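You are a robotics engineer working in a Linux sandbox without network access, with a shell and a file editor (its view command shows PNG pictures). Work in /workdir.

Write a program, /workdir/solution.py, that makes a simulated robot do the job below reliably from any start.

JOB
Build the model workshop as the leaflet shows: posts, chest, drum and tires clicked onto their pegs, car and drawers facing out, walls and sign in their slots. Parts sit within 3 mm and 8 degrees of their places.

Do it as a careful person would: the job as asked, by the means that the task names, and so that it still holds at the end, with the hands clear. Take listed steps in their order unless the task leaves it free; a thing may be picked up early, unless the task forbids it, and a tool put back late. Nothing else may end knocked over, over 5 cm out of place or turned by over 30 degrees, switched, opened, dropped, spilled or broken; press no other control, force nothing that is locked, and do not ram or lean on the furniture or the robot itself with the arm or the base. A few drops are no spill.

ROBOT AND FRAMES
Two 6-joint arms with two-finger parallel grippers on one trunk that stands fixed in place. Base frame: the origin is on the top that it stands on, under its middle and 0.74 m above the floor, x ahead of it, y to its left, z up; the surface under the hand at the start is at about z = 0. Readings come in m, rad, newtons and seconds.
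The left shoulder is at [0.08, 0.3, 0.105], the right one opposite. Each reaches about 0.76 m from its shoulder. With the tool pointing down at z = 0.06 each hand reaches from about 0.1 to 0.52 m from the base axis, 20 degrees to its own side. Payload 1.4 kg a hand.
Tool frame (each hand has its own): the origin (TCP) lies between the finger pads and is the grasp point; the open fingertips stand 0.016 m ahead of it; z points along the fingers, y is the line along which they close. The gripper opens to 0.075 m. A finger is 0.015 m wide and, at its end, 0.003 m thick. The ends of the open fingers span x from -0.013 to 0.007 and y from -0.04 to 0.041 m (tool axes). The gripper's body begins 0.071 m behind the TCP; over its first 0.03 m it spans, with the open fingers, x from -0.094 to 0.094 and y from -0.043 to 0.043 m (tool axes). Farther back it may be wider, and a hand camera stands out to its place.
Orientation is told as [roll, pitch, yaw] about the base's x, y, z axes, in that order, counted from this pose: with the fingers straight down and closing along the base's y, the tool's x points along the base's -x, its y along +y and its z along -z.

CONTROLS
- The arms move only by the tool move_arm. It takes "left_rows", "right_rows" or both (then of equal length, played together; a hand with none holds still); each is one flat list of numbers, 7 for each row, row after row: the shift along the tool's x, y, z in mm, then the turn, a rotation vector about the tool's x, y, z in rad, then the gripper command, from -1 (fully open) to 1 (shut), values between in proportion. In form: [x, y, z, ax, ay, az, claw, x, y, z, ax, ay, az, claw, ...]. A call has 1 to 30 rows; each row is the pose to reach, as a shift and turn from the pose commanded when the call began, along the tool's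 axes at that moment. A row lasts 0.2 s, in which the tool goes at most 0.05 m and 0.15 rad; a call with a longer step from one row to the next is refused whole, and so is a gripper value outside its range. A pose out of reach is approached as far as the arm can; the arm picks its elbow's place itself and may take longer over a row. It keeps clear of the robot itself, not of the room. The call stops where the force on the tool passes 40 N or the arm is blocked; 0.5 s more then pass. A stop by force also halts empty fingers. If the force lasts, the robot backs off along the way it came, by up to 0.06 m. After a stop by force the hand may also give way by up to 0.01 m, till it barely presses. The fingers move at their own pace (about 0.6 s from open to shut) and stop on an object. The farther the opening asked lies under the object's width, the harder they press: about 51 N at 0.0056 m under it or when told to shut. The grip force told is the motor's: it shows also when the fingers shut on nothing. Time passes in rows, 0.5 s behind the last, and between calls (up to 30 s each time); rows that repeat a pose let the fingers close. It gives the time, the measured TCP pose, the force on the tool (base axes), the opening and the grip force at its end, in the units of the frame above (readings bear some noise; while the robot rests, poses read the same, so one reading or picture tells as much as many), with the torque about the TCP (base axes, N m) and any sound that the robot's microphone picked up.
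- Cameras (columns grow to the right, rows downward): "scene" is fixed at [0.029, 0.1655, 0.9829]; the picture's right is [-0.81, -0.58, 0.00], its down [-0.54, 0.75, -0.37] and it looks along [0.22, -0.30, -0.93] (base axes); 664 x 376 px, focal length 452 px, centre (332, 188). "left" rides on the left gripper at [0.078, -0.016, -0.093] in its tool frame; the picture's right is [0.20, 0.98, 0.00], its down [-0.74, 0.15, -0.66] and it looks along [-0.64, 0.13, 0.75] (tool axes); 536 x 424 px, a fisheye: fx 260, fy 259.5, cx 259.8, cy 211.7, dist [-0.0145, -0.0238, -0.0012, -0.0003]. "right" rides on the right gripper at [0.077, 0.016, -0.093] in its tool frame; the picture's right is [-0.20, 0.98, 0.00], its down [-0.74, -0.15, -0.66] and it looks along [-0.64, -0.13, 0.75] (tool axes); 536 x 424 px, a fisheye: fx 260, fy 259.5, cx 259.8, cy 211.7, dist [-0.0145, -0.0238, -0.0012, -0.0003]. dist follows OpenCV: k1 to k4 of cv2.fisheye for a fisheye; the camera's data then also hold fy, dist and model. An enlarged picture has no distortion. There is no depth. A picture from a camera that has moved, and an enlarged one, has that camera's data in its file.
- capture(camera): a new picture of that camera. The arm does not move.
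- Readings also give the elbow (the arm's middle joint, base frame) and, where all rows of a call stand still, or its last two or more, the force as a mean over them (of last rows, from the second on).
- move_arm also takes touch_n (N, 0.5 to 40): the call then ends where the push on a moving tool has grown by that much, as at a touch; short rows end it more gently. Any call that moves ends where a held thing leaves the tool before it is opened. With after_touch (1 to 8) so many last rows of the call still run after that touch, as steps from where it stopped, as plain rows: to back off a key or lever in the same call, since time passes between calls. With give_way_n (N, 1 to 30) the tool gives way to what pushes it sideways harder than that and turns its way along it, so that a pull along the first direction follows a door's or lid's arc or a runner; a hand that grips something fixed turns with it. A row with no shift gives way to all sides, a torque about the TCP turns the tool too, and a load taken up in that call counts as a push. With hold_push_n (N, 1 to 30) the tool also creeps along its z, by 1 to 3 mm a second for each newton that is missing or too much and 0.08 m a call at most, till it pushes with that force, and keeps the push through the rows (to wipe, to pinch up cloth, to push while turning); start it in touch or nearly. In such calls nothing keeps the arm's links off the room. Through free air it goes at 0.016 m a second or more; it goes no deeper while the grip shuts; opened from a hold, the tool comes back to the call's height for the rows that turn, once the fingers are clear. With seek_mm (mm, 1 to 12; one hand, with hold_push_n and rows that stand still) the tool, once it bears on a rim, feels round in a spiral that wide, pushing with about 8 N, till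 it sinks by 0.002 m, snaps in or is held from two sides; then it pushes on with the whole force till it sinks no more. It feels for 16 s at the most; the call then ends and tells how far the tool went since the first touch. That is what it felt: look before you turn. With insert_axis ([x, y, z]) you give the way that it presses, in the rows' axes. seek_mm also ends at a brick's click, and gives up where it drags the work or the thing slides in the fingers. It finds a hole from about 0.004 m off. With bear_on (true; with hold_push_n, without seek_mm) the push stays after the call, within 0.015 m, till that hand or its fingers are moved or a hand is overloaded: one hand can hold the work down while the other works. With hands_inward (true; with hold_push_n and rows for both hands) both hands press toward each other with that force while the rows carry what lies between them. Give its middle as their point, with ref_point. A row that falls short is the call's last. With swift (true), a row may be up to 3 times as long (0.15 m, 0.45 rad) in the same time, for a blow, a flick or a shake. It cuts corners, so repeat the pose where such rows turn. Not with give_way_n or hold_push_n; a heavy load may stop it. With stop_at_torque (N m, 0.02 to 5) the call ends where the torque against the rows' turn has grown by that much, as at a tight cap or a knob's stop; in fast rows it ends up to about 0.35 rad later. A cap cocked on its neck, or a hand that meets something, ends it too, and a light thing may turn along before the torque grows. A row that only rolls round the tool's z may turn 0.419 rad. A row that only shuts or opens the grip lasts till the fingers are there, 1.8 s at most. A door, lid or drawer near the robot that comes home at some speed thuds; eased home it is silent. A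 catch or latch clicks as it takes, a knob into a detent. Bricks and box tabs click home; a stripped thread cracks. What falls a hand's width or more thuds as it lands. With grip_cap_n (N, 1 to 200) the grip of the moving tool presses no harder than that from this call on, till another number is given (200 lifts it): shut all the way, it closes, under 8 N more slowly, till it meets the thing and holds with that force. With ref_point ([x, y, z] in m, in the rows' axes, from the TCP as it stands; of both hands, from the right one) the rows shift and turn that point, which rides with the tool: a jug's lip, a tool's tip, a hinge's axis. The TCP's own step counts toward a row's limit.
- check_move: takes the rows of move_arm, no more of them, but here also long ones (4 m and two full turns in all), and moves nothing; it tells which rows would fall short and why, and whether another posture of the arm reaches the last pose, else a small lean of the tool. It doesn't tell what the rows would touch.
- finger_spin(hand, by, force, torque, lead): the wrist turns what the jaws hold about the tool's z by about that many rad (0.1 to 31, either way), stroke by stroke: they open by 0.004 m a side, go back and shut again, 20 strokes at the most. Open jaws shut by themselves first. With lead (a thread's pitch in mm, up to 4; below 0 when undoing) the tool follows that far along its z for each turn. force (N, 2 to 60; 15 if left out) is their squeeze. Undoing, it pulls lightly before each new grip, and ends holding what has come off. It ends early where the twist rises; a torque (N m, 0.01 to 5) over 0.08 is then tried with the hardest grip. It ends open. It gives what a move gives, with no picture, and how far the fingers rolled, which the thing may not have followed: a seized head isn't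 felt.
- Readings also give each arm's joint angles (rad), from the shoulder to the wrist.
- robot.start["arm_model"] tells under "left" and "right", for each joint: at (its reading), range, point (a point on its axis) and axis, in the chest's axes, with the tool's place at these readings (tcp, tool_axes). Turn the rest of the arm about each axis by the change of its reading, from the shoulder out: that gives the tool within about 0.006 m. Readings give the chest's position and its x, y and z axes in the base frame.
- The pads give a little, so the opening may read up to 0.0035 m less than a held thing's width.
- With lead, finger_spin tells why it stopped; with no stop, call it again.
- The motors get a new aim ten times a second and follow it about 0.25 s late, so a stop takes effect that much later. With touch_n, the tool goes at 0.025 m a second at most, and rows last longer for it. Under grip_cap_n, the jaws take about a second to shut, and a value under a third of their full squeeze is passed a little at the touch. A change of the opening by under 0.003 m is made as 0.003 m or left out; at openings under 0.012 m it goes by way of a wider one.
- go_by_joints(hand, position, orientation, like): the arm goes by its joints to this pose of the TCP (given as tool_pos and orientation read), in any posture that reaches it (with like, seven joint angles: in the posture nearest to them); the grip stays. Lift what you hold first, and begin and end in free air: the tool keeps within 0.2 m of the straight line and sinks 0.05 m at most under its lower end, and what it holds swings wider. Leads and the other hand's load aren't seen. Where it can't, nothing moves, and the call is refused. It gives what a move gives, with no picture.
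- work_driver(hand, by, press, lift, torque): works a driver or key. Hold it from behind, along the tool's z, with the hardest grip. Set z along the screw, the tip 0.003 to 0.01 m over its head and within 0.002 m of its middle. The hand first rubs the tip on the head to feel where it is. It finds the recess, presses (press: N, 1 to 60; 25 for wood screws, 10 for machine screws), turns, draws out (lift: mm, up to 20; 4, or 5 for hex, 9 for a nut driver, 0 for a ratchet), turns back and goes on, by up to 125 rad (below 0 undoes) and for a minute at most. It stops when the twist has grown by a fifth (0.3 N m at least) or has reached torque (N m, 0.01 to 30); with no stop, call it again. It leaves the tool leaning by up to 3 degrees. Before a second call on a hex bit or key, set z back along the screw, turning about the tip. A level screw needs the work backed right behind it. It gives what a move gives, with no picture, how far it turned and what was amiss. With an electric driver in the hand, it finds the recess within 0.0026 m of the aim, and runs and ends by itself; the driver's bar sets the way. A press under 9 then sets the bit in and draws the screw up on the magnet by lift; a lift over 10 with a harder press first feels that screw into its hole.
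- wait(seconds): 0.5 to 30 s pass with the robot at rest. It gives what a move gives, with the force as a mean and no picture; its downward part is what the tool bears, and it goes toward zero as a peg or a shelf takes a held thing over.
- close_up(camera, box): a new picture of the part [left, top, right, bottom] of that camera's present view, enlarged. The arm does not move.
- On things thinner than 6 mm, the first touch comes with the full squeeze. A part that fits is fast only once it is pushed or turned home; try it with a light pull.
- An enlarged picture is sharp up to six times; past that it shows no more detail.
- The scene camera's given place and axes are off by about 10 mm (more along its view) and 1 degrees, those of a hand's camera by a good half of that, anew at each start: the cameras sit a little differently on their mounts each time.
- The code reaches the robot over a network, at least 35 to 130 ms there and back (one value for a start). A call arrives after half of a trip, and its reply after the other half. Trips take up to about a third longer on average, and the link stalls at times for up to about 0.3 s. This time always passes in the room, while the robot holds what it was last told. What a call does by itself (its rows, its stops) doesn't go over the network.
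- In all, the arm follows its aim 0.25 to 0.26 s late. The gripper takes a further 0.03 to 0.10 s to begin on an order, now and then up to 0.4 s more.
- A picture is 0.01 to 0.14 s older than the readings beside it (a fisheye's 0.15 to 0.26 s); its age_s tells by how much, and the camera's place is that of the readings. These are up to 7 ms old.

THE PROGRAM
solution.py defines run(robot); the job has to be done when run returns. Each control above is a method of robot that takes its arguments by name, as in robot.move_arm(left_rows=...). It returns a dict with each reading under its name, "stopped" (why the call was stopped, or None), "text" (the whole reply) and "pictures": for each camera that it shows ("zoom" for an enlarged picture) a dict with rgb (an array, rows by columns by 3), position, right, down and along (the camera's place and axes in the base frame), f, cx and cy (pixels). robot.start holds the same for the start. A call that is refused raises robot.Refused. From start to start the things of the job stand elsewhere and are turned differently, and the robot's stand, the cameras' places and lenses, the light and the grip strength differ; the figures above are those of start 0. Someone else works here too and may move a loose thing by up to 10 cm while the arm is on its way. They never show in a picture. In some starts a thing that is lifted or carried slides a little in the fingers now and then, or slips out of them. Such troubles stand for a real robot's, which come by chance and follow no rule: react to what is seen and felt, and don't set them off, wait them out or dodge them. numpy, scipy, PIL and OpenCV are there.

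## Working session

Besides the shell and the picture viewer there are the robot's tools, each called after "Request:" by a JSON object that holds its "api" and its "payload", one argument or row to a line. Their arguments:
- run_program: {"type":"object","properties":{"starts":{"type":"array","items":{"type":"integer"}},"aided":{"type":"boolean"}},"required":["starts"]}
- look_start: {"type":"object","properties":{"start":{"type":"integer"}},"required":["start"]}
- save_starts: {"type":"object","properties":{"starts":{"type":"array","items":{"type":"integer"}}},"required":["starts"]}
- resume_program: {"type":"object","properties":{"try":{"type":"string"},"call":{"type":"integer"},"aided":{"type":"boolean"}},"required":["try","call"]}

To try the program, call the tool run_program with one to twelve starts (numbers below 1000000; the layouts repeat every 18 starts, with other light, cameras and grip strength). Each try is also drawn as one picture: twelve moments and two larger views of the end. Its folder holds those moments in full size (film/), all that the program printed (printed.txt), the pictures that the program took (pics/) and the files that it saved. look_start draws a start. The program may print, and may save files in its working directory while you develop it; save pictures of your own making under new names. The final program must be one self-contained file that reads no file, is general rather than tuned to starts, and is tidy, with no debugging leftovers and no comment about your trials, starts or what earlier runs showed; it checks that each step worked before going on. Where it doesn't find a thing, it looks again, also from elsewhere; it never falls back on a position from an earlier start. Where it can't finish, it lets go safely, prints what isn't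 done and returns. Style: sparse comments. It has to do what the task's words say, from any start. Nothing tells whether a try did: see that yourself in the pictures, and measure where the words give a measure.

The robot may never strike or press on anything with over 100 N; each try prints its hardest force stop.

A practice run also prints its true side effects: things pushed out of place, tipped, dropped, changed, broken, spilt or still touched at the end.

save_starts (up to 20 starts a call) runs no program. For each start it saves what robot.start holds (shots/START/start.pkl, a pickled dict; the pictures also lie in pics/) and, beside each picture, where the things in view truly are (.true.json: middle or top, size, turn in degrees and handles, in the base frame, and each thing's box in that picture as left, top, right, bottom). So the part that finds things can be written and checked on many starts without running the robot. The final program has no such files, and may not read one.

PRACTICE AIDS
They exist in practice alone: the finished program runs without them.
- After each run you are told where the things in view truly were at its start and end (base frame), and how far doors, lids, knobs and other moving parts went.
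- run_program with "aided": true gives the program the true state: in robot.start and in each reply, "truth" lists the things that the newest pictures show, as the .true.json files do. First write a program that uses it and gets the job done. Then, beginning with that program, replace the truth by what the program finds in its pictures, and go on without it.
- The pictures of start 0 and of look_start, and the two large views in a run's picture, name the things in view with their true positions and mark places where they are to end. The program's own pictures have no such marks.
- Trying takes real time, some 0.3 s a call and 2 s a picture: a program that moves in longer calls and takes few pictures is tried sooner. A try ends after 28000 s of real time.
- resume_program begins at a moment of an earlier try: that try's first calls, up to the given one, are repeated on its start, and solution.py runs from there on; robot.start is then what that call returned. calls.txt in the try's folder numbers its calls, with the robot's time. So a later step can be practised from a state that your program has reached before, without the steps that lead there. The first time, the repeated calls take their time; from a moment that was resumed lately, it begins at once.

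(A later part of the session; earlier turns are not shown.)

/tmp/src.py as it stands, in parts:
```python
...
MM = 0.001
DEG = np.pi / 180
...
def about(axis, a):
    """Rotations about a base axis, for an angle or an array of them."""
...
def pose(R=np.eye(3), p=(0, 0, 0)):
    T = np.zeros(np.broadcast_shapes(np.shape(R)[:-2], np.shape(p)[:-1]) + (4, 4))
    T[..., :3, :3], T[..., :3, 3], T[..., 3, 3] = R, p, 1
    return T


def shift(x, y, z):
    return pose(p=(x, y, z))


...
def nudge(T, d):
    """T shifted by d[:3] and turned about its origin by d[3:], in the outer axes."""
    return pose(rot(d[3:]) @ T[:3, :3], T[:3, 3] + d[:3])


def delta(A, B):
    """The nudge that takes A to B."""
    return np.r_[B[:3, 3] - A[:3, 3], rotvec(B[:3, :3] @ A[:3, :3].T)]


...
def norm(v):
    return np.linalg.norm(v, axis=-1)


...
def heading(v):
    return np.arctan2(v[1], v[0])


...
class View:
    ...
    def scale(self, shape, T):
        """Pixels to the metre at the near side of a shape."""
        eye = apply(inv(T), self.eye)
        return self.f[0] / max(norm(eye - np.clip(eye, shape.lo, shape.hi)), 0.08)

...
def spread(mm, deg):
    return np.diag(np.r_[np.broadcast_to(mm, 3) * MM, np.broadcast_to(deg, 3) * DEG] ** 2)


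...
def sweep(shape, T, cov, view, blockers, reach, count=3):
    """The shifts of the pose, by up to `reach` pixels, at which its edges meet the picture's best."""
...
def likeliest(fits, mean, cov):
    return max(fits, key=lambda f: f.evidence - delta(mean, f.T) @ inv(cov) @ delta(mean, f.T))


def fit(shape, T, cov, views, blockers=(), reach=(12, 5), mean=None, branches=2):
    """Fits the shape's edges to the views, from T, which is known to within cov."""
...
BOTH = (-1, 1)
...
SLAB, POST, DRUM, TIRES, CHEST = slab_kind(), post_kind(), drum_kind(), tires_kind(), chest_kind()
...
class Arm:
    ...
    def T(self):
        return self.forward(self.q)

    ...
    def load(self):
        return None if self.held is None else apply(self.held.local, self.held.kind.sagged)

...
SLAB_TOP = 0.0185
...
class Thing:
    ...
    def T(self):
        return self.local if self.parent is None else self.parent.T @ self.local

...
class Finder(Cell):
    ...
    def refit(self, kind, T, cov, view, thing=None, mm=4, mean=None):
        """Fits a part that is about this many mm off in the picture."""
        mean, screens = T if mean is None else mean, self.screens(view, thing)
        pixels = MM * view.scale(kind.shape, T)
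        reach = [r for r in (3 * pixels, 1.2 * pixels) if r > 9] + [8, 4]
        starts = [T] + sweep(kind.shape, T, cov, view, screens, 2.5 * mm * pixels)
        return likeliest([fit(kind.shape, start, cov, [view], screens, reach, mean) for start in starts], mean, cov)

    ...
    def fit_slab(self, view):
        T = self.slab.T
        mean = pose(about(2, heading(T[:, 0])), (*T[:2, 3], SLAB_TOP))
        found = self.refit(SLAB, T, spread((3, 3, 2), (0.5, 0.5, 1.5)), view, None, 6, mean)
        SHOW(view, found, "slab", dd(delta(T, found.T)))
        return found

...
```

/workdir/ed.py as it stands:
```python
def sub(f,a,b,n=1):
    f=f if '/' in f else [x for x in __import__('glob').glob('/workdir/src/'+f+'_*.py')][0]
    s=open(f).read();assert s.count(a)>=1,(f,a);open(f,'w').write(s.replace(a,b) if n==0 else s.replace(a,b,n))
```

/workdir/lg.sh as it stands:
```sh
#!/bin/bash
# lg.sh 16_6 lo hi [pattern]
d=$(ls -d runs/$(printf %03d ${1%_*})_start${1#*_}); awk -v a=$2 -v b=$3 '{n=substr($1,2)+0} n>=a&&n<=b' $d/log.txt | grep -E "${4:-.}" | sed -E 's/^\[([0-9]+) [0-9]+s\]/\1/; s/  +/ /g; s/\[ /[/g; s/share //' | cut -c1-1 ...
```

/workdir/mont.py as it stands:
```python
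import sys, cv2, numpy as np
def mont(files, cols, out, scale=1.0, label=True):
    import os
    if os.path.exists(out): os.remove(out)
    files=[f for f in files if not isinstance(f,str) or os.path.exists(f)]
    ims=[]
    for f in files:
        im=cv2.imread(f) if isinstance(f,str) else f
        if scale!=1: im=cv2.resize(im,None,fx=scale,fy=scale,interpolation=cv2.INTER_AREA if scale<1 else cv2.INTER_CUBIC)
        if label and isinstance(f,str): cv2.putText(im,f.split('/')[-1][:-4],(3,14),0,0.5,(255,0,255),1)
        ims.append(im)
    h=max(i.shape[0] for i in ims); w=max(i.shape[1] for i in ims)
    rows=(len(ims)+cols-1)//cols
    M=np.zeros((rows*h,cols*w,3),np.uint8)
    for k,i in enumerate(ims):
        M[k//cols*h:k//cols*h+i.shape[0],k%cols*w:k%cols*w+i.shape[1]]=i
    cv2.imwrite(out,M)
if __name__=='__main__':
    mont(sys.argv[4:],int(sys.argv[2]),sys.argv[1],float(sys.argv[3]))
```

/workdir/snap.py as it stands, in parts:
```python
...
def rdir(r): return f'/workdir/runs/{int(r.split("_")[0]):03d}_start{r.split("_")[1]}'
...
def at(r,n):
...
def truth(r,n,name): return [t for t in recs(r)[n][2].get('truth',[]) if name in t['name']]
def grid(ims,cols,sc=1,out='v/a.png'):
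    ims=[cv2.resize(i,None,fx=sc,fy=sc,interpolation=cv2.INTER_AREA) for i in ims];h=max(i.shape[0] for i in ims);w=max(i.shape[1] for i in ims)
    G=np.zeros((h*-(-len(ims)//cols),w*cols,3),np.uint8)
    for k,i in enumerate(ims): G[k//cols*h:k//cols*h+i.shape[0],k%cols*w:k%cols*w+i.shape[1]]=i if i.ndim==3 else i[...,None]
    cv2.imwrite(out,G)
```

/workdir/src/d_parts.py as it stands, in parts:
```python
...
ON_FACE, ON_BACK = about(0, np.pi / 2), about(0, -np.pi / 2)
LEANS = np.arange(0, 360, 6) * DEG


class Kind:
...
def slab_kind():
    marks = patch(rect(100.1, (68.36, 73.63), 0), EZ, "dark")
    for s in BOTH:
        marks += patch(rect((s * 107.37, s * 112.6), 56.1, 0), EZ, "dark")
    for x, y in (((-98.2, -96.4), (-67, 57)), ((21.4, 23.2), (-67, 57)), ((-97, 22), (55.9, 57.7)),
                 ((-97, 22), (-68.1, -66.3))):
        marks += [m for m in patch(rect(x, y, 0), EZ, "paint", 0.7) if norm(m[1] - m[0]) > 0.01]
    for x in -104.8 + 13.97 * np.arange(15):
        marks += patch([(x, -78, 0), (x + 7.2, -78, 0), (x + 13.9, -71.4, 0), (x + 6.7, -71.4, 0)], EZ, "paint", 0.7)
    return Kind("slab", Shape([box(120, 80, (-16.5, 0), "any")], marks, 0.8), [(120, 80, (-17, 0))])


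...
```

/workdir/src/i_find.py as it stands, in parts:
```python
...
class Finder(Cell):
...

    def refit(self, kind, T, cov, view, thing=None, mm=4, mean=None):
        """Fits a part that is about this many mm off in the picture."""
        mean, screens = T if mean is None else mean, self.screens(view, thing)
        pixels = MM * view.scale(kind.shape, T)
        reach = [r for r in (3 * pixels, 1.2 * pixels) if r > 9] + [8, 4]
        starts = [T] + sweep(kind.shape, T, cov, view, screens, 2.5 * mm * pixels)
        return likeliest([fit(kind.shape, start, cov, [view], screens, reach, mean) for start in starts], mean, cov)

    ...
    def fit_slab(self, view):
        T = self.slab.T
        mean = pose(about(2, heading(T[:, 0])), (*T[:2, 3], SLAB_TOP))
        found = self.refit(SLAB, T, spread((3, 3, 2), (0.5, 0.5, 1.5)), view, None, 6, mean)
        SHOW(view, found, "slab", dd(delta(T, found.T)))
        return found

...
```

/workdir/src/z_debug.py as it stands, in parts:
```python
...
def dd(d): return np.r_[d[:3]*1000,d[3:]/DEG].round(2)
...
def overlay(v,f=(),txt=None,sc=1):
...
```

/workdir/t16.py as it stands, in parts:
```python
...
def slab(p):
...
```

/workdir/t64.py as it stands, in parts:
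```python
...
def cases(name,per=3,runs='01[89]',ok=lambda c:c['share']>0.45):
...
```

```bash
cd /workdir && cat src/c_vision.py; cat snap.py; cat tt.py
```

```text
# ---------------------------------------------------------------- pictures

# Middle hue and half width (degrees), the saturations between which the colour sets in, and their slope away from wood.
HUES = {"yellow": (47, 13, 0.47, 0.62, 0.017), "orange": (21, 10, 0.45, 0.65, -0.02), "red": (357, 14, 0.15, 0.5, 0),
        "blue": (220, 22, 0.15, 0.45, 0), "green": (128, 35, 0.15, 0.45, 0)}


def disc(size):
    return cv2.getStructuringElement(cv2.MORPH_ELLIPSE, (size, size))


class View:
    """A picture with its lens and the pose of its camera."""

    def __init__(self, picture, T):
        self.rgb = picture["rgb"].astype(np.float32) / 255
        self.f = np.array([picture["f"], picture.get("fy", picture["f"])])
        self.c = np.array([picture["cx"], picture["cy"]])
        self.dist = picture["dist"] if picture.get("model") == "fisheye" else None
        self.size = np.array(self.rgb.shape[1::-1])
        self.T = T
        self.cues = {}

    @property
    def eye(self):
        return self.T[:3, 3]

    def shrunk(self, by):
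        small = copy.copy(self)
        small.size = np.int32(self.size / by)
        small.rgb, small.cues = cv2.resize(self.rgb, small.size, interpolation=cv2.INTER_AREA), {}
        small.f, small.c = np.array([self.f, self.c]) * small.size / self.size
        return small

    def bend(self, a):
        k, b = self.dist, a * a
        return a * (1 + b * (k[0] + b * (k[1] + b * (k[2] + b * k[3]))))

    def project(self, P):
        d = (np.asarray(P) - self.eye) @ self.T[:3, :3]
        if self.dist is None:
            return self.c + self.f * d[..., :2] / np.maximum(d[..., 2:], 1e-4)
        r = np.maximum(norm(d[..., :2]), 1e-9)
        a = np.minimum(np.arctan2(r, d[..., 2]), 1.5)
        return self.c + self.f * d[..., :2] * (self.bend(a) / r)[..., None]

    def rays(self, uv):
        m = (np.asarray(uv, float) - self.c) / self.f
        if self.dist is not None:
            r, grid = np.maximum(norm(m), 1e-9), np.linspace(0, 1.5, 400)
            m = m * (np.tan(np.interp(r, self.bend(grid), grid)) / r)[..., None]
        return unit(np.concatenate([m, np.ones_like(m[..., :1])], -1)) @ self.T[:3, :3].T

    def scale(self, shape, T):
        """Pixels to the metre at the near side of a shape."""
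        eye = apply(inv(T), self.eye)
        return self.f[0] / max(norm(eye - np.clip(eye, shape.lo, shape.hi)), 0.08)

    def on_level(self, uv, z):
        D = self.rays(uv)
        return self.eye + D * ((z - self.eye[2]) / np.minimum(D[..., 2], -1e-3))[..., None]

    def shows(self, uv, margin=3):
        ok = ((uv > margin) & (uv < self.size - margin)).all(-1)
        return ok if self.dist is None else ok & (norm(uv - self.c) < 0.97 * self.f[0] - margin)

    def cue(self, name):
        if name not in self.cues:
            self.cues[name] = self.make_cue(name)
        return self.cues[name]

    def make_cue(self, name):
        if name == "smooth":
            return cv2.GaussianBlur(self.rgb, (0, 0), 0.7)
        if name == "hsv":
            return cv2.cvtColor(self.cue("smooth"), cv2.COLOR_RGB2HSV)
        if name == "any":
            return np.sqrt(self.cue("smooth") + 0.02)
        r, g, b = cv2.split(self.cue("smooth"))
        if name in ("light", "dark"):
            light = np.sqrt((r + g + b) / 3 + 0.02)
            return 2 * light if name == "light" else -2 * light
        if name == "sooty":
            return cv2.morphologyEx(self.cue("dark"), cv2.MORPH_CLOSE, disc(int(self.f[0] / 200) * 2 + 3))
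        if name == "paint":
            return 2 * (np.minimum(r, g) - b) / (np.maximum(r, g) + 0.1)
        hue, sat, val = cv2.split(self.cue("hsv"))
        if name == "rubber":
            small = cv2.resize(val, np.int32(self.size * 180 / self.f), interpolation=cv2.INTER_AREA)
            core = cv2.morphologyEx(cv2.medianBlur(small, 3), cv2.MORPH_OPEN, disc(7))
            around = cv2.morphologyEx(core, cv2.MORPH_CLOSE, disc(25))
            core = cv2.morphologyEx(core, cv2.MORPH_CLOSE, disc(7))
            return cv2.resize(np.float32(ramp(core / (around + 0.01), 0.93, 0.7)), self.size)
        middle, half, lo, hi, slope = HUES[name]
        off = wrap(hue - middle, 360)
        return np.float32(ramp(np.abs(off), half + 5, half - 2) * ramp(sat + slope * off, lo, hi) * ramp(val, 0.06, 0.14))

    def read(self, name, uv):
        uv = np.asarray(uv, np.float32) - 0.5
        if uv.ndim == 2:
            return self.read(name, uv[:, None] + 0.5)[:, 0]
        return cv2.remap(self.cue(name), uv, None, cv2.INTER_LINEAR, borderMode=cv2.BORDER_REPLICATE)


class Shape:
    """Convex pieces and flat marks."""

    def __init__(self, solids, marks=(), creases=0.3):
        self.solids, self.marks, self.creases = list(solids), list(marks), creases
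        self.points = np.vstack([s.points for s in self.solids])
        self.lo, self.hi = self.points.min(0), self.points.max(0)
        self.centre = (self.lo + self.hi) / 2
        self.radius = norm(self.points - self.centre).max()

    def entry(self, T, eye, D, grow=0.0, colour=None):
        eye, D = apply(inv(T), eye), D @ T[:3, :3]
        t = np.full(len(D), np.inf)
        for s in self.solids:
            if colour is None or s.colour == colour:
                to = s.centre - eye
                near = np.flatnonzero(norm(np.cross(D, to)) < (s.radius + 2 * abs(grow)) * norm(D))
                if len(near):
                    t[near] = np.minimum(t[near], s.entry(eye, D[near], grow))
        return t

    def edges(self, eye):
        """The edges that face the eye, as ends, outward ways, cues, weights and whether they are rims."""
        A, B, O, cue, weight, rim = [], [], [], [], [], []
        for s in self.solids:
            if s.colour is None:
                continue
            front = (s.n @ eye + s.d > 0)[s.sides]
            outline = front[:, 0] != front[:, 1]
            keep = outline | (front[:, 0] & s.sharp & (self.creases > 0))
            A += list(s.ends[keep, 0])
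            B += list(s.ends[keep, 1])
            O += list(s.n[s.sides[keep]].sum(1))
            cue += [s.colour if o else "any" for o in outline[keep]]
            weight += [1.0 if o else self.creases for o in outline[keep]]
            rim += list(outline[keep])
        for a, b, away, facing, name, w in self.marks:
            if facing @ unit(eye - a) > 0.08:
                for store, value in zip((A, B, O, cue, weight, rim), (a, b, away, name, w, False)):
                    store.append(value)
        return [np.array(v) for v in (A, B, O, cue, weight, rim)]


class Contour:
    """Points on the visible edges of a shape in one view."""

    def __init__(self, shape, T, view, blockers=(), spacing=5.0):
        self.view, self.uv = view, ()
        A, B, O, cue, weight, rim = shape.edges(apply(inv(T), view.eye))
        if not len(A):
            return
        length = norm(B - A)
        ends = np.cumsum(length)
        step = max(0.5 * spacing / view.scale(shape, T), ends[-1] / 6000)
        at = np.arange(step / 2, ends[-1], step)
        e = np.searchsorted(ends, at)
        P = apply(T, B[e] + (A[e] - B[e]) * ((ends[e] - at) / length[e])[:, None])
        uv = view.project(P)
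        along = view.project(P + unit(B - A)[e] @ T[:3, :3].T * step) - uv
        shown = view.shows(uv) & ((P - view.eye) @ view.T[:3, 2] > 0.01)
        keep = np.diff(np.cumsum(norm(along) * shown) // spacing, prepend=0) > 0
        keep[keep] = shape.entry(T, view.eye, P[keep] - view.eye, -0.1 * MM) > 0.999
        for other, at_pose, grow in blockers:
            keep[keep] = other.entry(at_pose, view.eye, P[keep] - view.eye, grow) > 1
        P, uv, e, n = P[keep], uv[keep], e[keep], unit(along[keep, ::-1] * [1, -1])
        n *= np.where(((view.project(P + O[e] @ T[:3, :3].T * 1e-4) - uv) * n).sum(1) < 0, -1, 1)[:, None]
        self.cue, self.weight = cue[e].astype("U8"), weight[e]
        beside = view.rays(uv + 2 * n)
        for colour in set(self.cue[rim[e]]):
            inner = np.flatnonzero(rim[e] & (self.cue == colour))
            inner = inner[np.isfinite(shape.entry(T, view.eye, beside[inner], colour=colour))]
            self.cue[inner] = "any"
            self.weight[inner] *= shape.creases
        keep = self.weight > 0.05
        self.cue, self.weight, self.edge = self.cue[keep], self.weight[keep], e[keep]
        self.local, self.uv, self.n = apply(inv(T), P[keep]), uv[keep], n[keep]

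    def contrast(self, shifts, gap=1.0):
        """How edge-like the picture is at each point, for each of its shifts."""
        out, at = np.zeros(shifts.shape[:2], np.float32), self.uv[:, None] + shifts
        n, side = self.n[:, None], self.n[:, None, ::-1] * [1, -1]

        def fall(name, i, by):
            return sum(self.view.read(name, at[i] + k * side[i] - by * n[i])
                       - self.view.read(name, at[i] + k * side[i] + by * n[i]) for k in (-1, 1)) / 2

        for name in set(self.cue):
            i = np.flatnonzero(self.cue == name)
            if name == "any":
                out[i] = 1.2 * norm(fall("any", i, gap))
            elif name in HUES:
                out[i] = 3 * norm(fall("any", i, gap)) * (0.08 + np.clip(1.5 * fall(name, i, gap + 1), 0, 1))
            else:
                out[i] = np.maximum(fall(name, i, gap), 0)
        return out

    def scan(self, reach):
        self.step = max(0.5, reach / 24)
        self.s = np.arange(-int(reach / self.step) - 1, int(reach / self.step) + 2) * self.step
        self.strength = self.contrast(self.s[:, None] * self.n[:, None], max(1.0, self.step))

    def offsets(self, T):
        return ((self.view.project(apply(T, self.local)) - self.uv) * self.n).sum(1)

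    def slopes(self, T):
        P = apply(T, self.local)
        uv = self.view.project(P)
        G = np.stack([((self.view.project(P + 1e-5 * e) - uv) * self.n).sum(1) for e in np.eye(3)], 1) / 1e-5
        return np.c_[G, np.cross(P - T[:3, 3], G)]

    def peaks(self, offsets, width):
        """The edge that each point most likely belongs to, and how sure that is."""
        S = self.strength
        top = (S[:, 1:-1] >= S[:, :-2]) & (S[:, 1:-1] > S[:, 2:])
        merit = top * np.sqrt(S[:, 1:-1]) * np.exp(-0.5 * ((self.s[1:-1] - offsets[:, None]) / width) ** 2)
        i, k = np.arange(len(S)), merit.argmax(1) + 1
        a, b, c = S[i, k - 1], S[i, k], S[i, k + 1]
        fine = np.clip(0.5 * (c - a) / np.maximum(2 * b - a - c, 1e-6), -0.5, 0.5)
        return self.s[k] + fine * self.step, ramp(b, 0.03, 0.15) * (merit.max(1) > 0)


class Fit:
    """A pose with the share of edges that back it, their number, their lead over the rest, and its covariance."""

    def __init__(self, T, share=0.0, count=0.0, cov=None, contours=()):
        self.T, self.share, self.count, self.cov, self.contours = T, share, count, cov, contours
        self.evidence = count * (1 - 0.4 / share) if share > 0 else -50.0


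def spread(mm, deg):
    return np.diag(np.r_[np.broadcast_to(mm, 3) * MM, np.broadcast_to(deg, 3) * DEG] ** 2)


def about_point(cov, T, point, axes=np.eye(3)):
    """The covariance of the pose T, from one that holds for turns about a point, along the given axes."""
    A = np.kron(np.eye(2), axes)
    A[:3, 3:] = np.cross(np.eye(3), T[:3, 3] - point).T @ axes
    return A @ cov @ A.T


def sweep(shape, T, cov, view, blockers, reach, count=3):
    """The shifts of the pose, by up to `reach` pixels, at which its edges meet the picture's best."""
    small = view.shrunk(max(reach / 20, 1))
    contour = Contour(shape, T, small, blockers, max(3.0, small.size[0] / 50))
    if len(contour.uv) < 8:
        return []
    grid = np.stack(np.meshgrid(*[np.linspace(-1, 1, 31)] * 2), -1) * min(reach, 20)
    S = contour.contrast(np.broadcast_to(grid.reshape(-1, 2), (len(contour.uv), 31 * 31, 2)), 1.5)
    merit = cv2.GaussianBlur((contour.weight @ (S / (S + 0.2))).reshape(31, 31), (0, 0), 0.7)
    tops = merit == cv2.dilate(merit, np.ones((5, 5), np.uint8))
    middle = apply(T, contour.local.mean(0))
    J = (small.project(middle + 1e-5 * np.eye(3)) - small.project(middle)).T / 1e-5
    move = cov[:3, :3] @ J.T @ inv(J @ cov[:3, :3] @ J.T)
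    return [shift(*(move @ d)) @ T for d in grid[tops][np.argsort(-merit[tops])[:count]]]


def search(contours, T, mean, cov, count):
    """The best few poses within the scanned reach, by mean shift from many starts."""
    J, S = np.vstack([c.slopes(T) for c in contours]), np.vstack([c.strength for c in contours])
    w, s, step = np.concatenate([c.weight for c in contours]), contours[0].s, contours[0].step
    peaks = (S == cv2.dilate(S, np.ones((1, 3), np.uint8))) * S ** 2 / (S ** 2 + 0.02)
    info, off, rows = inv(cov), delta(mean, T), np.arange(len(J))
    JJ = (J[:, :, None] * J[:, None]).reshape(-1, 36)
    C = inv(info + (w @ JJ).reshape(6, 6) / w.sum() / (0.4 * s[-1]) ** 2)
    D = np.random.default_rng(0).normal(size=(80, 6)) @ np.linalg.cholesky(C).T
    D[0] = 0
    for width in np.geomspace(s[-1] / 4, max(s[-1] / 14, 1.2), 4):
        K = np.exp(-0.5 * ((s[:, None] - s) / width) ** 2)
        mass = peaks @ K + 1e-9
        goal = (peaks * s) @ K / mass
        for _ in range(4):
            k = np.clip(np.rint((D @ J.T - s[0]) / step).astype(int), 0, len(s) - 1)
            pull = w * ramp(mass[rows, k], 0.02, 0.8)
            H, g = (pull @ JJ).reshape(-1, 6, 6), (pull * goal[rows, k]) @ J
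            D = np.linalg.solve(H + 8 * width ** 2 * info, (g - 8 * width ** 2 * info @ off)[..., None])[..., 0]
    merit, kept = pull.sum(1) - ((D + off) @ info * (D + off)).sum(1), []
    for d in D[np.argsort(-merit)]:
        if len(kept) < count and all(norm(J @ (d - other)) > 1.5 * width * len(J) ** 0.5 for other in kept):
            kept.append(d)
    return [nudge(T, d) for d in kept]


def likeliest(fits, mean, cov):
    return max(fits, key=lambda f: f.evidence - delta(mean, f.T) @ inv(cov) @ delta(mean, f.T))


def fit(shape, T, cov, views, blockers=(), reach=(12, 5), mean=None, branches=2):
    """Fits the shape's edges to the views, from T, which is known to within cov."""
    mean, info, r = T if mean is None else mean, inv(cov), reach[0]
    contours = [Contour(shape, T, v, blockers, 7.0 if r > 6 else 4.0) for v in views]
    contours = [c for c in contours if len(c.uv)]
    if sum(len(c.uv) for c in contours) < 8:
        return Fit(T, cov=cov)
    for c in contours:
        c.scan(r)
    if r > 6:
        return likeliest([fit(shape, start, cov, views, blockers, reach[1:], mean, 1)
                          for start in search(contours, T, mean, cov, branches)], mean, cov)
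    for width in (r, r / 2, r / 3, r / 4, 1.0):
        H, g = info.copy(), -info @ delta(mean, T)
        for c in contours:
            now = c.offsets(T)
            goal, sure = c.peaks(now, max(width, 1.5))
            c.miss = goal - now
            c.backed = sure * ramp(np.abs(c.miss), 2.2, 1.2)
            w = 0.5 * c.weight * sure / (1 + (c.miss / max(width, 1.0)) ** 2) ** 2
            J = c.slopes(T)
            H += J.T @ (J * w[:, None])
            g += J.T @ (w * c.miss)
        T = nudge(T, np.linalg.solve(H, g))
    if len(reach) > 1:
        return fit(shape, T, cov, views, blockers, reach[1:], mean)
    count = sum(c.weight @ c.backed for c in contours)
    return Fit(T, count / sum(c.weight.sum() for c in contours), count, inv(H), contours)
from rep import *
import dev
dev.LOG=dev.SHOW=lambda *a:None
KINDS={k.name:k for k in (SLAB,POST,DRUM,TIRES,CHEST,DECK,CAR,LONG_WALL,SIDE_WALL,SIGN)}
def rdir(r): return f'/workdir/runs/{int(r.split("_")[0]):03d}_start{r.split("_")[1]}'
@functools.cache
def snaps(r): return pickle.load(open(rdir(r)+'/snaps.pkl','rb'))
@functools.cache
def recs(r): return records(rdir(r))
def at(r,n):
    "job and view at picture n"
    d=rdir(r);s=snaps(r)[n]
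    job=Job(type('R',(),dict(start=withpics(d,0,recs(r)[0][2]),Refused=ZeroDivisionError)))
    for a,x in zip(job.arms,s['arms']): a.__dict__.update(x)
    job.rack=s['rack']
    if job.rack is not None: job.fixed=furniture(job.rack)
    if s['slab'] is not None: job.slab=Thing(SLAB,s['slab'],False)
    for name,local,parent,astray,seat in s['things']:
        t=job.slab if name=='slab' else Thing(KINDS[name],local,astray);t.seat=None if seat is None else next(x for k,x in STEPS if np.allclose(x,seat,atol=2e-3))
        if parent: t.parent=job.slab if parent=='slab' else job.arms[HANDS.index(parent)]
        if parent in HANDS: t.parent.held=t
        job.things.append(t)
    p=list(withpics(d,n,recs(r)[n][2])['pictures'].values())[0];v=View(p,s['T']);v.arm=job.arms[HANDS.index(s['hand'])];v.q=s['q'];v.width=v.arm.width
    return job,v
def truth(r,n,name): return [t for t in recs(r)[n][2].get('truth',[]) if name in t['name']]
def grid(ims,cols,sc=1,out='v/a.png'):
    ims=[cv2.resize(i,None,fx=sc,fy=sc,interpolation=cv2.INTER_AREA) for i in ims];h=max(i.shape[0] for i in ims);w=max(i.shape[1] for i in ims)
    G=np.zeros((h*-(-len(ims)//cols),w*cols,3),np.uint8)
    for k,i in enumerate(ims): G[k//cols*h:k//cols*h+i.shape[0],k%cols*w:k%cols*w+i.shape[1]]=i if i.ndim==3 else i[...,None]
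    cv2.imwrite(out,G)
from snap import *
# tt.py run lo hi name : truth trace
r,lo,hi,name=sys.argv[1],int(sys.argv[2]),int(sys.argv[3]),sys.argv[4];R=recs(r);last=None
for k in range(lo,min(hi+1,len(R))):
    nm,a,x=R[k];hs=[kk[:-5] for kk in a if kk.endswith('rows')]
    t=[(np.round(np.multiply(q['centre'],1000)).astype(int).tolist(),round(q['yaw']),q['tilt']) for q in truth(r,k,name)]
    if len(sys.argv)>5 and t==last: continue
    last=t
    s=f"{hs[0][0]}{len(a[hs[0]+'_rows'])//7} {np.round(np.multiply(x[hs[0]+'_tool_pos'],1000))} w{x[hs[0]+'_width']*1000:.1f} F{np.round(x[hs[0]+'_contact_force'])}" if hs else nm
    print(k,s,(x.get('stopped') or '')[:25],*t[:2],x.get('heard') or '')
```

```bash
cd /workdir && cat py dev.py rep.py | head -60; ./lg.sh 20_50 495 530 "slab|gauge|MISSED"; cat t72.py
```

```text
#!/bin/bash
cd /workdir; export OMP_NUM_THREADS=1 OPENBLAS_NUM_THREADS=1 PYTHONPATH=/workdir:$PYTHONPATH; exec python3 "$@"
import glob,pickle,time,sys
_src=''.join(open(f).read() for f in sorted(glob.glob('/workdir/src/[a-y]_*.py')))
open('/tmp/src.py','w').write(_src);exec(compile(_src,'/tmp/src.py','exec'))
np.set_printoptions(precision=3,suppress=True,linewidth=170,legacy='1.25')
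from mont import mont
def load(d,img=True):
    L={p['name']:p for p in pickle.load(open(d+'/log.pkl','rb'))}
    if img:
        for n,p in L.items(): p['rgb']=cv2.imread(f'{d}/{n}.png')[:,:,::-1].copy()
    return L
def campose(p):
    U,_,V=np.linalg.svd(np.array([p['right'],p['down'],p['along']]).T);return pose(U@V,p['position'])
def overlay(v,f,txt=None,sc=1):
    im=(np.clip(v.rgb,0,1)[:,:,::-1]*255).astype(np.uint8).copy()
    if sc!=1: im=cv2.resize(im,None,fx=sc,fy=sc,interpolation=cv2.INTER_CUBIC)
    for ff in (f if isinstance(f,list) else [f]):
      for c in ff.contours:
        if c.view is v:
            for u,b in zip(v.project(apply(ff.T,c.local)),c.backed):
                cv2.circle(im,(int(u[0]*sc),int(u[1]*sc)),1,(0,255,0) if b>0.5 else (255,0,255),-1)
    if txt: cv2.putText(im,txt,(3,20),0,0.7,(255,255,0),2)
    return im
def dd(d): return np.r_[d[:3]*1000,d[3:]/DEG].round(2)
FINGERBOX=Shape([Solid([(x,s*y,z) for x,y,z in [(8,37,17),(-14,37,17),(8,42,17),(-14,42,17),(8,37,-75),(8,62,-75),(-95,37,-75),(-95,62,-75)]]) for s in(-1,1)]+[box((-95,10),65,(-160,-68))])
def toolpose(st,h):
    r=st[h+'_orientation'];return pose(rot(EZ*r[2])@rot(EY*r[1])@rot(EX*r[0])@np.diag([-1.,1,-1]),st[h+'_tool_pos'])
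from dev import *
def records(d):
    return pickle.load(open(d+'/rec.pkl','rb'))
import json
import functools
@functools.cache
def picmap(d):
    calls=[int(l.split()[0]) for l in open(d+'/calls.txt') if l.split()[-1] in('capture','close_up')]
    files=sorted((f for f in glob.glob(d+'/pics/*.png') if '/000_' not in f),key=lambda f:int(f.split('/')[-1].split('_')[0]))
    if len(calls)!=len(files): print('pics',len(calls),len(files))
    return dict(zip(calls,files))
def picfile(d,n):
    f=picmap(d)[n];p=json.load(open(f[:-3]+'json'));p['rgb']=cv2.imread(f)[:,:,::-1].copy();return p
def withpics(d,n,r):
    r=dict(r);r['pictures']={k:dict(p,rgb=cv2.imread(picmap(d)[n] if n else f'{d}/pics/000_{k}.png')[:,:,::-1].copy()) for k,p in r['pictures'].items()};return r
class End(BaseException): pass
class Replay:
    class Refused(Exception): pass
    replay=1
    def __init__(s,d,stop=None): s.d=d;s.R=records(d);s.n=0;s.start=withpics(d,0,s.R[0][2]);s.stop=stop or len(s.R)-1
    def __getattr__(s,name):
        def f(**k):
            if s.n>=s.stop: raise End()
            s.n+=1;nm,k0,r=s.R[s.n]
            if nm!=name: print('DIVERGED at',s.n,nm,name);raise End()
            return withpics(s.d,s.n,r)
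        return f
def saved(d):
    V={}
    for name,x in pickle.load(open(d+'/views.pkl','rb')).items():
        p=picfile(d,x['n']);v=View(p,x['T']);v.__dict__.update(q=x['q'],width=x['width'],hand=x['hand'],mount=x['mount'])
        v.arm=type('A',(),dict(mount=x['mount'],hand=x['hand']))
504 gauge long wall 0.93 n 445 [0.63 0.23 1.34 0.06 -1.48 0.96] 5
505 slab 0.77 n 375 [-9.81 1.6 -0.77 0.59 -0.55 0.4 ]
509 gauge long wall 0.89 n 422 [0.09 0.27 0.18 0.2 -0.13 1.12] 1
510 slab 0.59 n 308 [-1.73 -1.48 1.04 -0.58 -0. -0.34]
511 slab 0.69 n 164 [-2.43 -1.62 1. -0.63 -0. -0.49]
521 gauge long wall 0.89 n 424 [0.04 0.19 -0.28 0.14 0.13 0.99] 1
522 slab 0.53 n 239 [0.68 0.29 -0.72 0.61 -0.04 0.07]
523 slab 0.74 n 139 [-0.42 -0.3 -0.69 0.81 0.02 0.39]
528 gauge long wall 0.88 n 421 [0.04 0.29 0.31 0.18 -0.03 1.1 ] 1
529 slab 0.52 n 228 [0.79 0.67 0.03 -0.36 -0.04 -0.3 ]
530 slab 0.69 n 127 [-0.28 -0.3 0.13 -0.06 0.02 0.13]
from snap import *
job,v=at('20_50',606);arm=job.arms[0];other=job.arms[1];thing=arm.held
target=apply(job.slab.T,[0,0.071,0.02])
other.opening=OPEN
for d in ((0.15,0.32),(0.2,0.4)):
  for m in (0.028,0.018):
    Q=other.vantages(target,d,lambda E,Q:0*Q[:,0],50,m,thing);print(d,m,len(Q),[other.way(q) is not None for q in Q[:3]])
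print(other.q,other.gaps(other.q[None]))
```

```bash
cd /workdir && cat src/e_motion.py
```

```text
# ---------------------------------------------------------------- moving and looking

def camera_pose(picture):
    U, _, V = np.linalg.svd(np.array([picture["right"], picture["down"], picture["along"]]).T)
    return pose(U @ V, picture["position"])


class Arm:
    """One arm. Its poses are true ones: the readings, corrected by the calibration."""

    def __init__(self, cell, hand):
        self.cell, self.robot, self.hand = cell, cell.robot, hand
        self.offsets, self.drift = np.zeros(6), np.eye(4)
        self.opening, self.held, self.index = OPEN, None, None
        self.read(self.robot.start)
        picture = self.robot.start["pictures"][hand]
        self.mount = self.given_mount = inv(self.reading) @ camera_pose(picture)
        self.lens, self.home = View(picture, np.eye(4)), self.q

    def read(self, reply):
        roll, pitch, yaw = reply[self.hand + "_orientation"]
        self.reading = pose(about(2, yaw) @ about(1, pitch) @ about(0, roll) @ DOWN, reply[self.hand + "_tool_pos"])
        self.width = reply[self.hand + "_width"]
        self.force = np.array(reply[self.hand + "_contact_force"])

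    @property
    def q(self):
        return inverse(self.hand, self.reading) + self.offsets

    @property
    def T(self):
        return self.forward(self.q)

    def chain(self, Q):
        T, joints = chain(self.hand, Q)
        return self.drift @ T, apply(self.drift, joints)

    def forward(self, Q):
        return self.chain(Q)[0]

    def inverse(self, T):
        return inverse(self.hand, inv(self.drift) @ T)

    def room(self, Q):
        """How far the joints stay from their limits."""
        return np.minimum(Q - self.offsets - Q_LOW, Q_HIGH - Q + self.offsets).min(-1)

    def gaps(self, Q, opening=None, load=None, blocks=None):
        """The least distance of the arm, and of the load's points (tool frame), from what is in the way."""
        balls = hand_balls(self.hand, self.opening if opening is None else opening)
        if load is not None:
            balls = np.vstack([balls, np.c_[load, np.zeros(len(load))]])
        T, joints = self.chain(Q)
        links, radii = arm_balls(joints)
        P = np.concatenate([apply_all(T, balls[:, :3]), links], 1)
        blocks = self.cell.blocks(self) if blocks is None else blocks
        tips = np.r_[balls[:, 2] > 0, np.zeros(len(radii))]
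        upper_arm = joints[:, :1] + (joints[:, 1:2] - joints[:, :1]) * np.linspace(0.1, 0.5, 5)[:, None]
        own = norm(upper_arm - (T @ self.mount)[:, None, :3, 3] + 0.015 * (T @ self.mount)[:, None, :3, 2]).min(1) - 0.062
        outreach = np.sin(np.cumsum(Q[:, 1:4], 1) - [0, KINK, 0]) @ LINKS
        return np.min([least_gap(P, np.r_[balls[:, 3], radii], blocks, TABLE - 8 * MM * tips), own, outreach], 0)

    def load(self):
        return None if self.held is None else apply(self.held.local, self.held.kind.sagged)

    def blocks(self, q=None, opening=None):
        """This arm as it stands in the other's way."""
        T, joints = self.chain(self.q if q is None else q)
        half, s = (opening or self.opening) / 2 / MM, side(self.hand)
        out = [Block(*extents, T) for extents in (
            ((-28, 7), half + 9, (-13, 16)), ((-60, 7), half + 20, (-42, -13)), ((-94, 7), half + 23, (-66, -42)),
            ((-96, 8), 46, (-200, -62)), ((8, 105), (-2 * s, 35 * s), (-131, -90)))]
        for a, b, half in zip(joints, joints[1:], (45, 60, 40, 40)):
            out.append(Block(half, half, (-35, norm(b - a) / MM + 35), pose(swing(EZ, b - a), a)))
        return out

    def play(self, poses, **options):
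        """One call through these true poses."""
        claw = float(np.clip(1 - 2 * self.opening / OPEN, -1, 1))
        told = forward(self.hand, self.inverse(np.array(poses)) - self.offsets)
        rows = [[*(D[:3, 3] / MM), *rotvec(D[:3, :3]), claw] for D in inv(self.reading) @ told]
        return self.call(rows, **options)

    def call(self, rows, **options):
        reply = self.robot.move_arm(**{self.hand + "_rows": [float(v) for v in np.ravel(rows)]}, **options)
        self.cell.hear(reply)
        return reply

    def follow(self, path):
        """Goes along joint waypoints, easing in and out of each call."""
        Q = np.vstack([between(a, b, 0.01)[1:] for a, b in zip(path, path[1:])])
        while len(Q):
            Q = np.vstack([between(self.q, Q[0], 0.01), Q[1:]])
            T = self.forward(Q)
            turns = np.arccos(np.clip(((T[1:, :3, :3] * T[:-1, :3, :3]).sum((1, 2)) - 1) / 2, -1, 1))
            cost = np.maximum.reduce([norm(np.diff(T[:, :3, 3], axis=0)) / 0.035, turns / 0.12,
                                      np.abs(np.diff(Q, axis=0)).max(1) / 0.13])
            s = np.r_[0, np.cumsum(cost + 1e-9)]
            last = np.searchsorted(s, 23, "right") - 1
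            n = int(s[last]) + 3
            speed = np.minimum(np.minimum(np.arange(1, n + 1), np.arange(n, 0, -1)), 2.5)
            at = np.cumsum(speed) / speed.sum() * s[last]
            rows = np.stack([np.interp(at, s, column) for column in Q.T], 1)
            reply = self.play(self.forward(np.vstack([rows, rows[-1]])))
            if reply["stopped"] or norm(self.T[:3, 3] - T[last, :3, 3]) > 0.02:
                raise Trouble(f"the {self.hand} arm was held up on its way")
            Q = Q[last + 1:]

    def way(self, q, margin=0.018):
        blocks, load = self.cell.blocks(self), self.load()
        return route(self.q, q, lambda Q: self.gaps(Q, load=load, blocks=blocks), margin, self.cell.rng)

    def travel(self, q):
        path = self.room(q) > 0 and (self.way(q) or self.way(q, 0.008))
        if not path:
            raise Trouble(f"no free way for the {self.hand} arm")
        self.follow(path)

    def slide(self, T, step=0.012, rest=1, **options):
        """Goes straight to the pose."""
        start = self.T
        d = delta(start, T)
        n = int(min(max(norm(d[:3]) / step, norm(d[3:]) / 0.08), 26)) + 1
        reply = self.play([nudge(start, d * min(k / n, 1)) for k in range(1, n + rest + 1)], **options)
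        if reply["stopped"] and not options:
            raise Trouble(f"the {self.hand} hand ran into something")
        if "out of reach" in reply["text"] and norm(self.T[:3, 3] - T[:3, 3]) > max(3 * MM, 0.6 * d[2]):
            raise Trouble(f"the {self.hand} hand fell short")
        return reply

    def settle(self, T, points=(0, 0, 0), tolerance=0.7 * MM, tries=4):
        """Corrects the pose till it is right at these points of the tool's frame, or the tool is held up."""
        for k in range(tries):
            miss = norm((apply(self.T, points) - apply(T, points)) * [1, 1, 0.6]).max()
            if miss < tolerance * (1 + 0.1 * k) and norm(delta(self.T, T)[3:]) < 0.6 * DEG or norm(self.force) > 11:
                return
            self.slide(T)

    def grip(self, opening, rows=4, **options):
        self.opening = opening
        return self.play([self.T] * rows, **options)

    def press(self, force, rows=10, sways=None, **options):
        """Bears straight down, standing still or swaying sideways."""
        poses = [self.T] * rows if sways is None else pose(p=sways) @ self.T
        return self.play(poses, hold_push_n=force, insert_axis=(-self.T[2, :3]).tolist(), **options)

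    def view(self, points=None, least=90):
        """A new picture from the hand, enlarged on these points."""
        if points is None:
            picture = self.robot.capture(camera=self.hand)["pictures"][self.hand]
        else:
            uv = self.lens.project(apply(inv(self.T @ self.mount), points))
            lo, hi = np.clip([uv.min(0), uv.max(0)], 0, self.lens.size * [1, 0.78])
            half = np.clip((hi - lo).max(), least, 330) / 2
            middle = np.clip((lo + hi) / 2, half + [35, 0], self.lens.size - half - [50, 0])
            frame = [int(round(v)) for v in np.r_[middle - half, middle + half]]
            picture = self.robot.close_up(camera=self.hand, box=frame)["pictures"]["zoom"]
        q = inverse(self.hand, camera_pose(picture) @ inv(self.given_mount))
        view = View(picture, self.forward(q + self.offsets) @ self.mount)
        view.arm, view.q, view.width = self, q, self.width
        return view

    def vantages(self, target, distance, cost, count=1, margin=0.025, owner=None, blocks=None):
        """Joint angles from which the camera has a free view of the target, cheapest first.

        cost takes the camera poses and the joint angles."""
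        rng, n = self.cell.rng, 5000
        R = about(2, rng.uniform(-np.pi, np.pi, n)) @ about(1, rng.uniform(-0.7, 0.6, n))
        R = R @ about(0, rng.uniform(-0.7, 0.7, n)) @ DOWN
        up = rng.uniform(0.15, 0.5, n)
        sight = np.c_[np.zeros(n), -np.sin(up), np.cos(up)] * rng.uniform(*distance, (n, 1))
        T = pose(R, target - (R @ apply(self.mount, sight)[..., None])[..., 0])
        Q = self.inverse(T)
        ok = self.room(Q) > 0.03
        Q, eyes = Q[ok], T[ok] @ self.mount
        order = np.argsort(cost(eyes, Q) + 10 * ramp(-Q[:, 1], 0.5, 0.7))  # leaning back, the shoulder has play
        blocks = self.cell.blocks(self) if blocks is None else blocks
        screens = [b for b in blocks if b.gap(target) > 2 * MM
                   and not (b.owner and (b.owner in ("unknown", owner) or b.owner.astray))]
        found = []
        for batch in np.array_split(order, len(order) // 60 + 1):
            if len(found) >= count or not len(batch):
                break
            line = target + (eyes[batch, None, :3, 3] - target) * np.linspace(0.04, 0.8, 40)[:, None]
            clear = least_gap(line, np.zeros(40), screens, -1) > 3 * MM
            found += list(Q[batch][clear & (self.gaps(Q[batch], load=self.load(), blocks=blocks) > margin)])
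        return np.array(found[:count]).reshape(-1, 6)

    def effort(self, Q):
        return np.abs(Q - self.q).max(-1)
```

```bash
cd /workdir && cat > t73.py <<'E'
from snap import *
ims=[]
for r,n in (('20_50',505),('20_50',510),('20_50',522)):
    job,v=at(r,n);T=job.slab.T
    mean = pose(about(2, heading(T[:, 0])), (*T[:2, 3], SLAB_TOP));cov=spread((3, 3, 2), (0.5, 0.5, 1.5))
    tr=truth(r,n,'slab');print(n,T[:3,3],tr and tr[0]['centre'])
    screens=job.screens(v,None);pixels=MM*v.scale(SLAB.shape,T)
    reach = [r for r in (3 * pixels, 1.2 * pixels) if r > 9] + [8, 4]
    t=time.time()
    S=[T]+sweep(SLAB.shape,T,cov,v,screens,15*pixels)+[T@shift(s*0.01397,0,0) for s in BOTH]+[mean]
    for s in S:
        f=fit(SLAB.shape,s,cov,[v],screens,reach,mean);d=delta(mean,f.T)
        print(dd(delta(T,s))[:3],'->',dd(delta(T,f.T)),round(f.share,2),round(f.count),round(f.evidence),round(d@inv(cov)@d,1))
        if n==505: ims.append(overlay(v,f,f'{f.share:.2f}'))
    print(time.time()-t,pixels)
grid(ims[:6],3,0.7)
E
./py t73.py
```

```text
505 [ 0.292 -0.041  0.019] [0.294, -0.041, 0.013]
[0. 0. 0.] -> [ 1.38  0.75 -1.4   0.99 -0.79  0.13] 0.71 354 154 3.1
[0. 0. 0.] -> [ 1.38  0.75 -1.4   0.99 -0.79  0.13] 0.71 354 154 3.1
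[7.5  3.35 2.38] -> [ 6.14  0.44 -1.31  0.97 -0.78  0.16] 0.7 350 151 6.9
[-10.49  -3.61  -3.04] -> [-9.81  1.6  -0.77  0.59 -0.55  0.4 ] 0.77 375 181 11.8
[13.93 -1.06 -0.16] -> [15.39 -0.27 -1.29  0.93 -0.84  0.12] 0.7 361 155 28.8
[-13.93   1.06   0.16] -> [-10.3    1.63  -1.36   1.    -0.79   0.17] 0.77 368 176 15.0
[ 0.    0.   -0.42] -> [ 2.61  0.6  -1.15  0.85 -0.8   0.11] 0.92 456 257 2.7
0.2518351078033447 1.4938402195847709
510 [ 0.283 -0.04   0.018] [0.294, -0.041, 0.013]
[0. 0. 0.] -> [-1.73 -1.47  1.05 -0.58 -0.02 -0.34] 0.59 308 100 0.9
[ 0.25 -0.75 -0.19] -> [-1.73 -1.47  1.01 -0.57 -0.   -0.34] 0.59 307 98 0.9
[-4.23  2.42 -0.09] -> [-2.19 -1.43  1.02 -0.57 -0.07 -0.34] 0.53 277 69 1.1
[-4.1  -3.09 -1.88] -> [-1.73 -1.48  1.04 -0.58 -0.   -0.34] 0.59 308 100 1.0
[13.94 -0.96 -0.04] -> [10.86 -2.47  1.   -0.6  -0.07 -0.38] 0.79 408 202 14.1
[-13.94   0.96   0.04] -> [-2.21 -1.43  1.   -0.58 -0.04 -0.34] 0.53 278 70 1.1
[0.   0.   0.35] -> [-1.73 -1.47  1.04 -0.57 -0.02 -0.34] 0.59 310 101 0.9
0.25155067443847656 1.6474467202189411
522 [ 0.28  -0.042  0.019] [0.294, -0.041, 0.013]
[0. 0. 0.] -> [ 0.69  0.32 -0.63  0.54 -0.03  0.08] 0.53 238 59 0.5
[1.66 0.32 0.47] -> [ 0.68  0.29 -0.72  0.61 -0.04  0.07] 0.53 239 60 0.7
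[6.82 3.32 2.62] -> [ 5.28 -0.12 -0.73  0.58 -0.04  0.01] 0.38 172 -8 3.6
[-6.56  3.52 -0.22] -> [-0.81  0.29 -0.84  0.67 -0.12 -0.03] 0.44 194 19 0.9
[13.93 -1.08 -0.03] -> [13.31 -0.67 -0.67  0.5  -0.05  0.09] 0.77 337 162 20.1
[-13.93   1.08   0.03] -> [-0.13  0.28 -0.77  0.65 -0.15 -0.01] 0.47 212 33 0.8
[ 0.    0.   -0.65] -> [ 0.7   0.32 -0.63  0.55 -0.04  0.08] 0.53 240 59 0.5
0.22720026969909668 1.6724608494784192
```

```bash
cd /workdir && cat > t74.py <<'E'
from snap import *
rng=np.random.default_rng(0);out=[]
for s in range(48,60):
    r=f'20_{s}';C=[c for c in pickle.load(open(rdir(r)+'/cases.pkl','rb')) if c['kind']=='slab']
    for c in [C[i] for i in rng.permutation(len(C))[:45]]:
        n=c['n']
        try: job,v=at(r,n)
        except Exception as e: continue
        T=job.slab.T;mean=c['mean'];cov=c['cov']
        screens=job.screens(v,None);pixels=MM*v.scale(SLAB.shape,T)
        reach = [r_ for r_ in (3 * pixels, 1.2 * pixels) if r_ > 9] + [8, 4]
        F=lambda S:[fit(SLAB.shape,s,cov,[v],screens,reach,mean) for s in S]
        f0=likeliest(F([T]+sweep(SLAB.shape,T,cov,v,screens,15*pixels)),mean,cov)
        f1=likeliest([f0]+F([mean]+[mean@shift(s*0.01397,0,0) for s in BOTH]),mean,cov)
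        f2=likeliest([f1]+F([f1.T]+sweep(SLAB.shape,f1.T,cov,v,screens,15*pixels)),mean,cov)
        L=np.linalg.cholesky(cov)
        f3=likeliest([f2]+F([nudge(mean,0.7*L@rng.normal(size=6)) for _ in range(8)]),mean,cov)
        row=[f.evidence for f in (f0,f1,f2,f3)];d=[norm(f.T[:2,3]-f3.T[:2,3])/MM for f in (f0,f1,f2)]
        out.append(row+d)
        if max(d)>0.7: print(r,n,np.round(row),np.round(d,1),round(f0.share,2),round(f3.share,2),flush=True)
out=np.array(out);print(len(out),(out[:,4:]>0.5).sum(0),(out[:,4:]>1).sum(0))
E
./py t74.py
```

```text
20_50 560 [ 77. 124. 128. 128.] [12.5  0.   0. ] 0.6 0.71
20_50 835 [-23.  42.  44.  44.] [14.6  0.1  0. ] 0.36 0.5
20_50 854 [-21.  38.  35.  35.] [13.6  1.2  0. ] 0.36 0.48
20_50 620 [5. 5. 6. 8.] [1.2 1.2 0.1] 0.43 0.45
20_50 529 [ 51. 147. 147. 147.] [12.7  0.   0. ] 0.52 0.73
20_50 1151 [24. 25. 25. 27.] [1.2 0.7 0.7] 0.55 0.57
20_50 1017 [15. 16. 16. 16.] [1.1 0.  0. ] 0.59 0.56
20_52 715 [ 53.  53.  53. 187.] [4.6 4.6 4.6] 0.56 0.81
540 [11  4  2] [8 3 1]
```

```bash
cd /workdir && ./py - <<'E'
from ed import sub
sub('i','''    def refit(self, kind, T, cov, view, thing=None, mm=4, mean=None):''','''    def refit(self, kind, T, cov, view, thing=None, mm=4, mean=None, starts=()):''')
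sub('i','''        starts = [T] + sweep(kind.shape, T, cov, view, screens, 2.5 * mm * pixels)''','''        starts = [T, *starts] + sweep(kind.shape, T, cov, view, screens, 2.5 * mm * pixels)''')
sub('i','''        found = self.refit(SLAB, T, spread((3, 3, 2), (0.5, 0.5, 1.5)), view, None, 6, mean)''','''        starts = [mean @ shift(x, 0, 0) for x in np.linspace(-STRIPE, STRIPE, 7) * MM]  # its stripes are easily mixed up
        found = self.refit(SLAB, T, spread((3, 3, 2), (0.5, 0.5, 1.5)), view, None, 6, mean, starts)''')
sub('d','-104.8 + 13.97 * np','-104.8 + STRIPE * np')
sub('d','LEANS = np.arange(0, 360, 6) * DEG\n','LEANS = np.arange(0, 360, 6) * DEG\nSTRIPE = 13.97\n')
E
cat > t75.py <<'E'
from snap import *
for r,n in (('20_52',715),('20_50',505),('20_50',510),('20_50',522),('20_50',835),('20_50',854),('20_50',560)):
    job,v=at(r,n);t=time.time();f=job.fit_slab(v);print(r,n,round(f.share,2),round(f.evidence),dd(delta(job.slab.T,f.T)),round(time.time()-t,2))
E
./py t75.py; ./lg.sh 20_52 700 740 "slab|MISSED|HOME|===="; ./py t72.py
```

```text
20_52 715 0.57 55 [-0.81 -0.51  0.56  0.06  0.15 -0.44] 0.26
20_50 505 0.92 258 [ 2.64  0.61 -1.11  0.83 -0.82  0.12] 0.35
20_50 510 0.79 200 [10.86 -2.46  0.97 -0.6  -0.04 -0.38] 0.37
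20_50 522 0.77 162 [13.31 -0.66 -0.68  0.49 -0.02  0.09] 0.33
20_50 835 0.49 42 [14.   -1.12 -0.47 -0.05  0.08 -0.07] 0.33
20_50 854 0.49 38 [15.64 -1.17  0.38  0.48  0.13  0.46] 0.31
20_50 560 0.71 124 [13.71 -0.3  -0.13 -0.64 -0.05 -0.41] 0.35
701 slab 0.87 n 290 [1.2 -0.06 1.05 0.08 0.18 0.25]
707 slab 0.86 n 295 [-0.52 -0.18 -0.96 0.03 0.02 -0.09]
715 slab 0.56 n 185 [-0.84 -0.5 0.51 0.04 0.16 -0.43]
716 slab 0.81 n 158 [-1.12 -0.64 -0.02 0. 0.31 -0.58]
726 slab 0.69 n 223 [-1.33 -3.49 -2.65 0.14 -0.24 0.46]
734 slab 0.62 n 316 [1.76 3.95 0.89 0.04 0.56 -0.44]
735 slab 0.93 n 163 [1.89 4.28 1.07 0.02 0.43 -0.01]
(0.15, 0.32) 0.028 1 [True]
(0.15, 0.32) 0.018 1 [True]
(0.2, 0.4) 0.028 0 []
(0.2, 0.4) 0.018 1 [True]
[-0.502 -0.486  1.83   1.399  1.528  0.02 ] [0.04]
```

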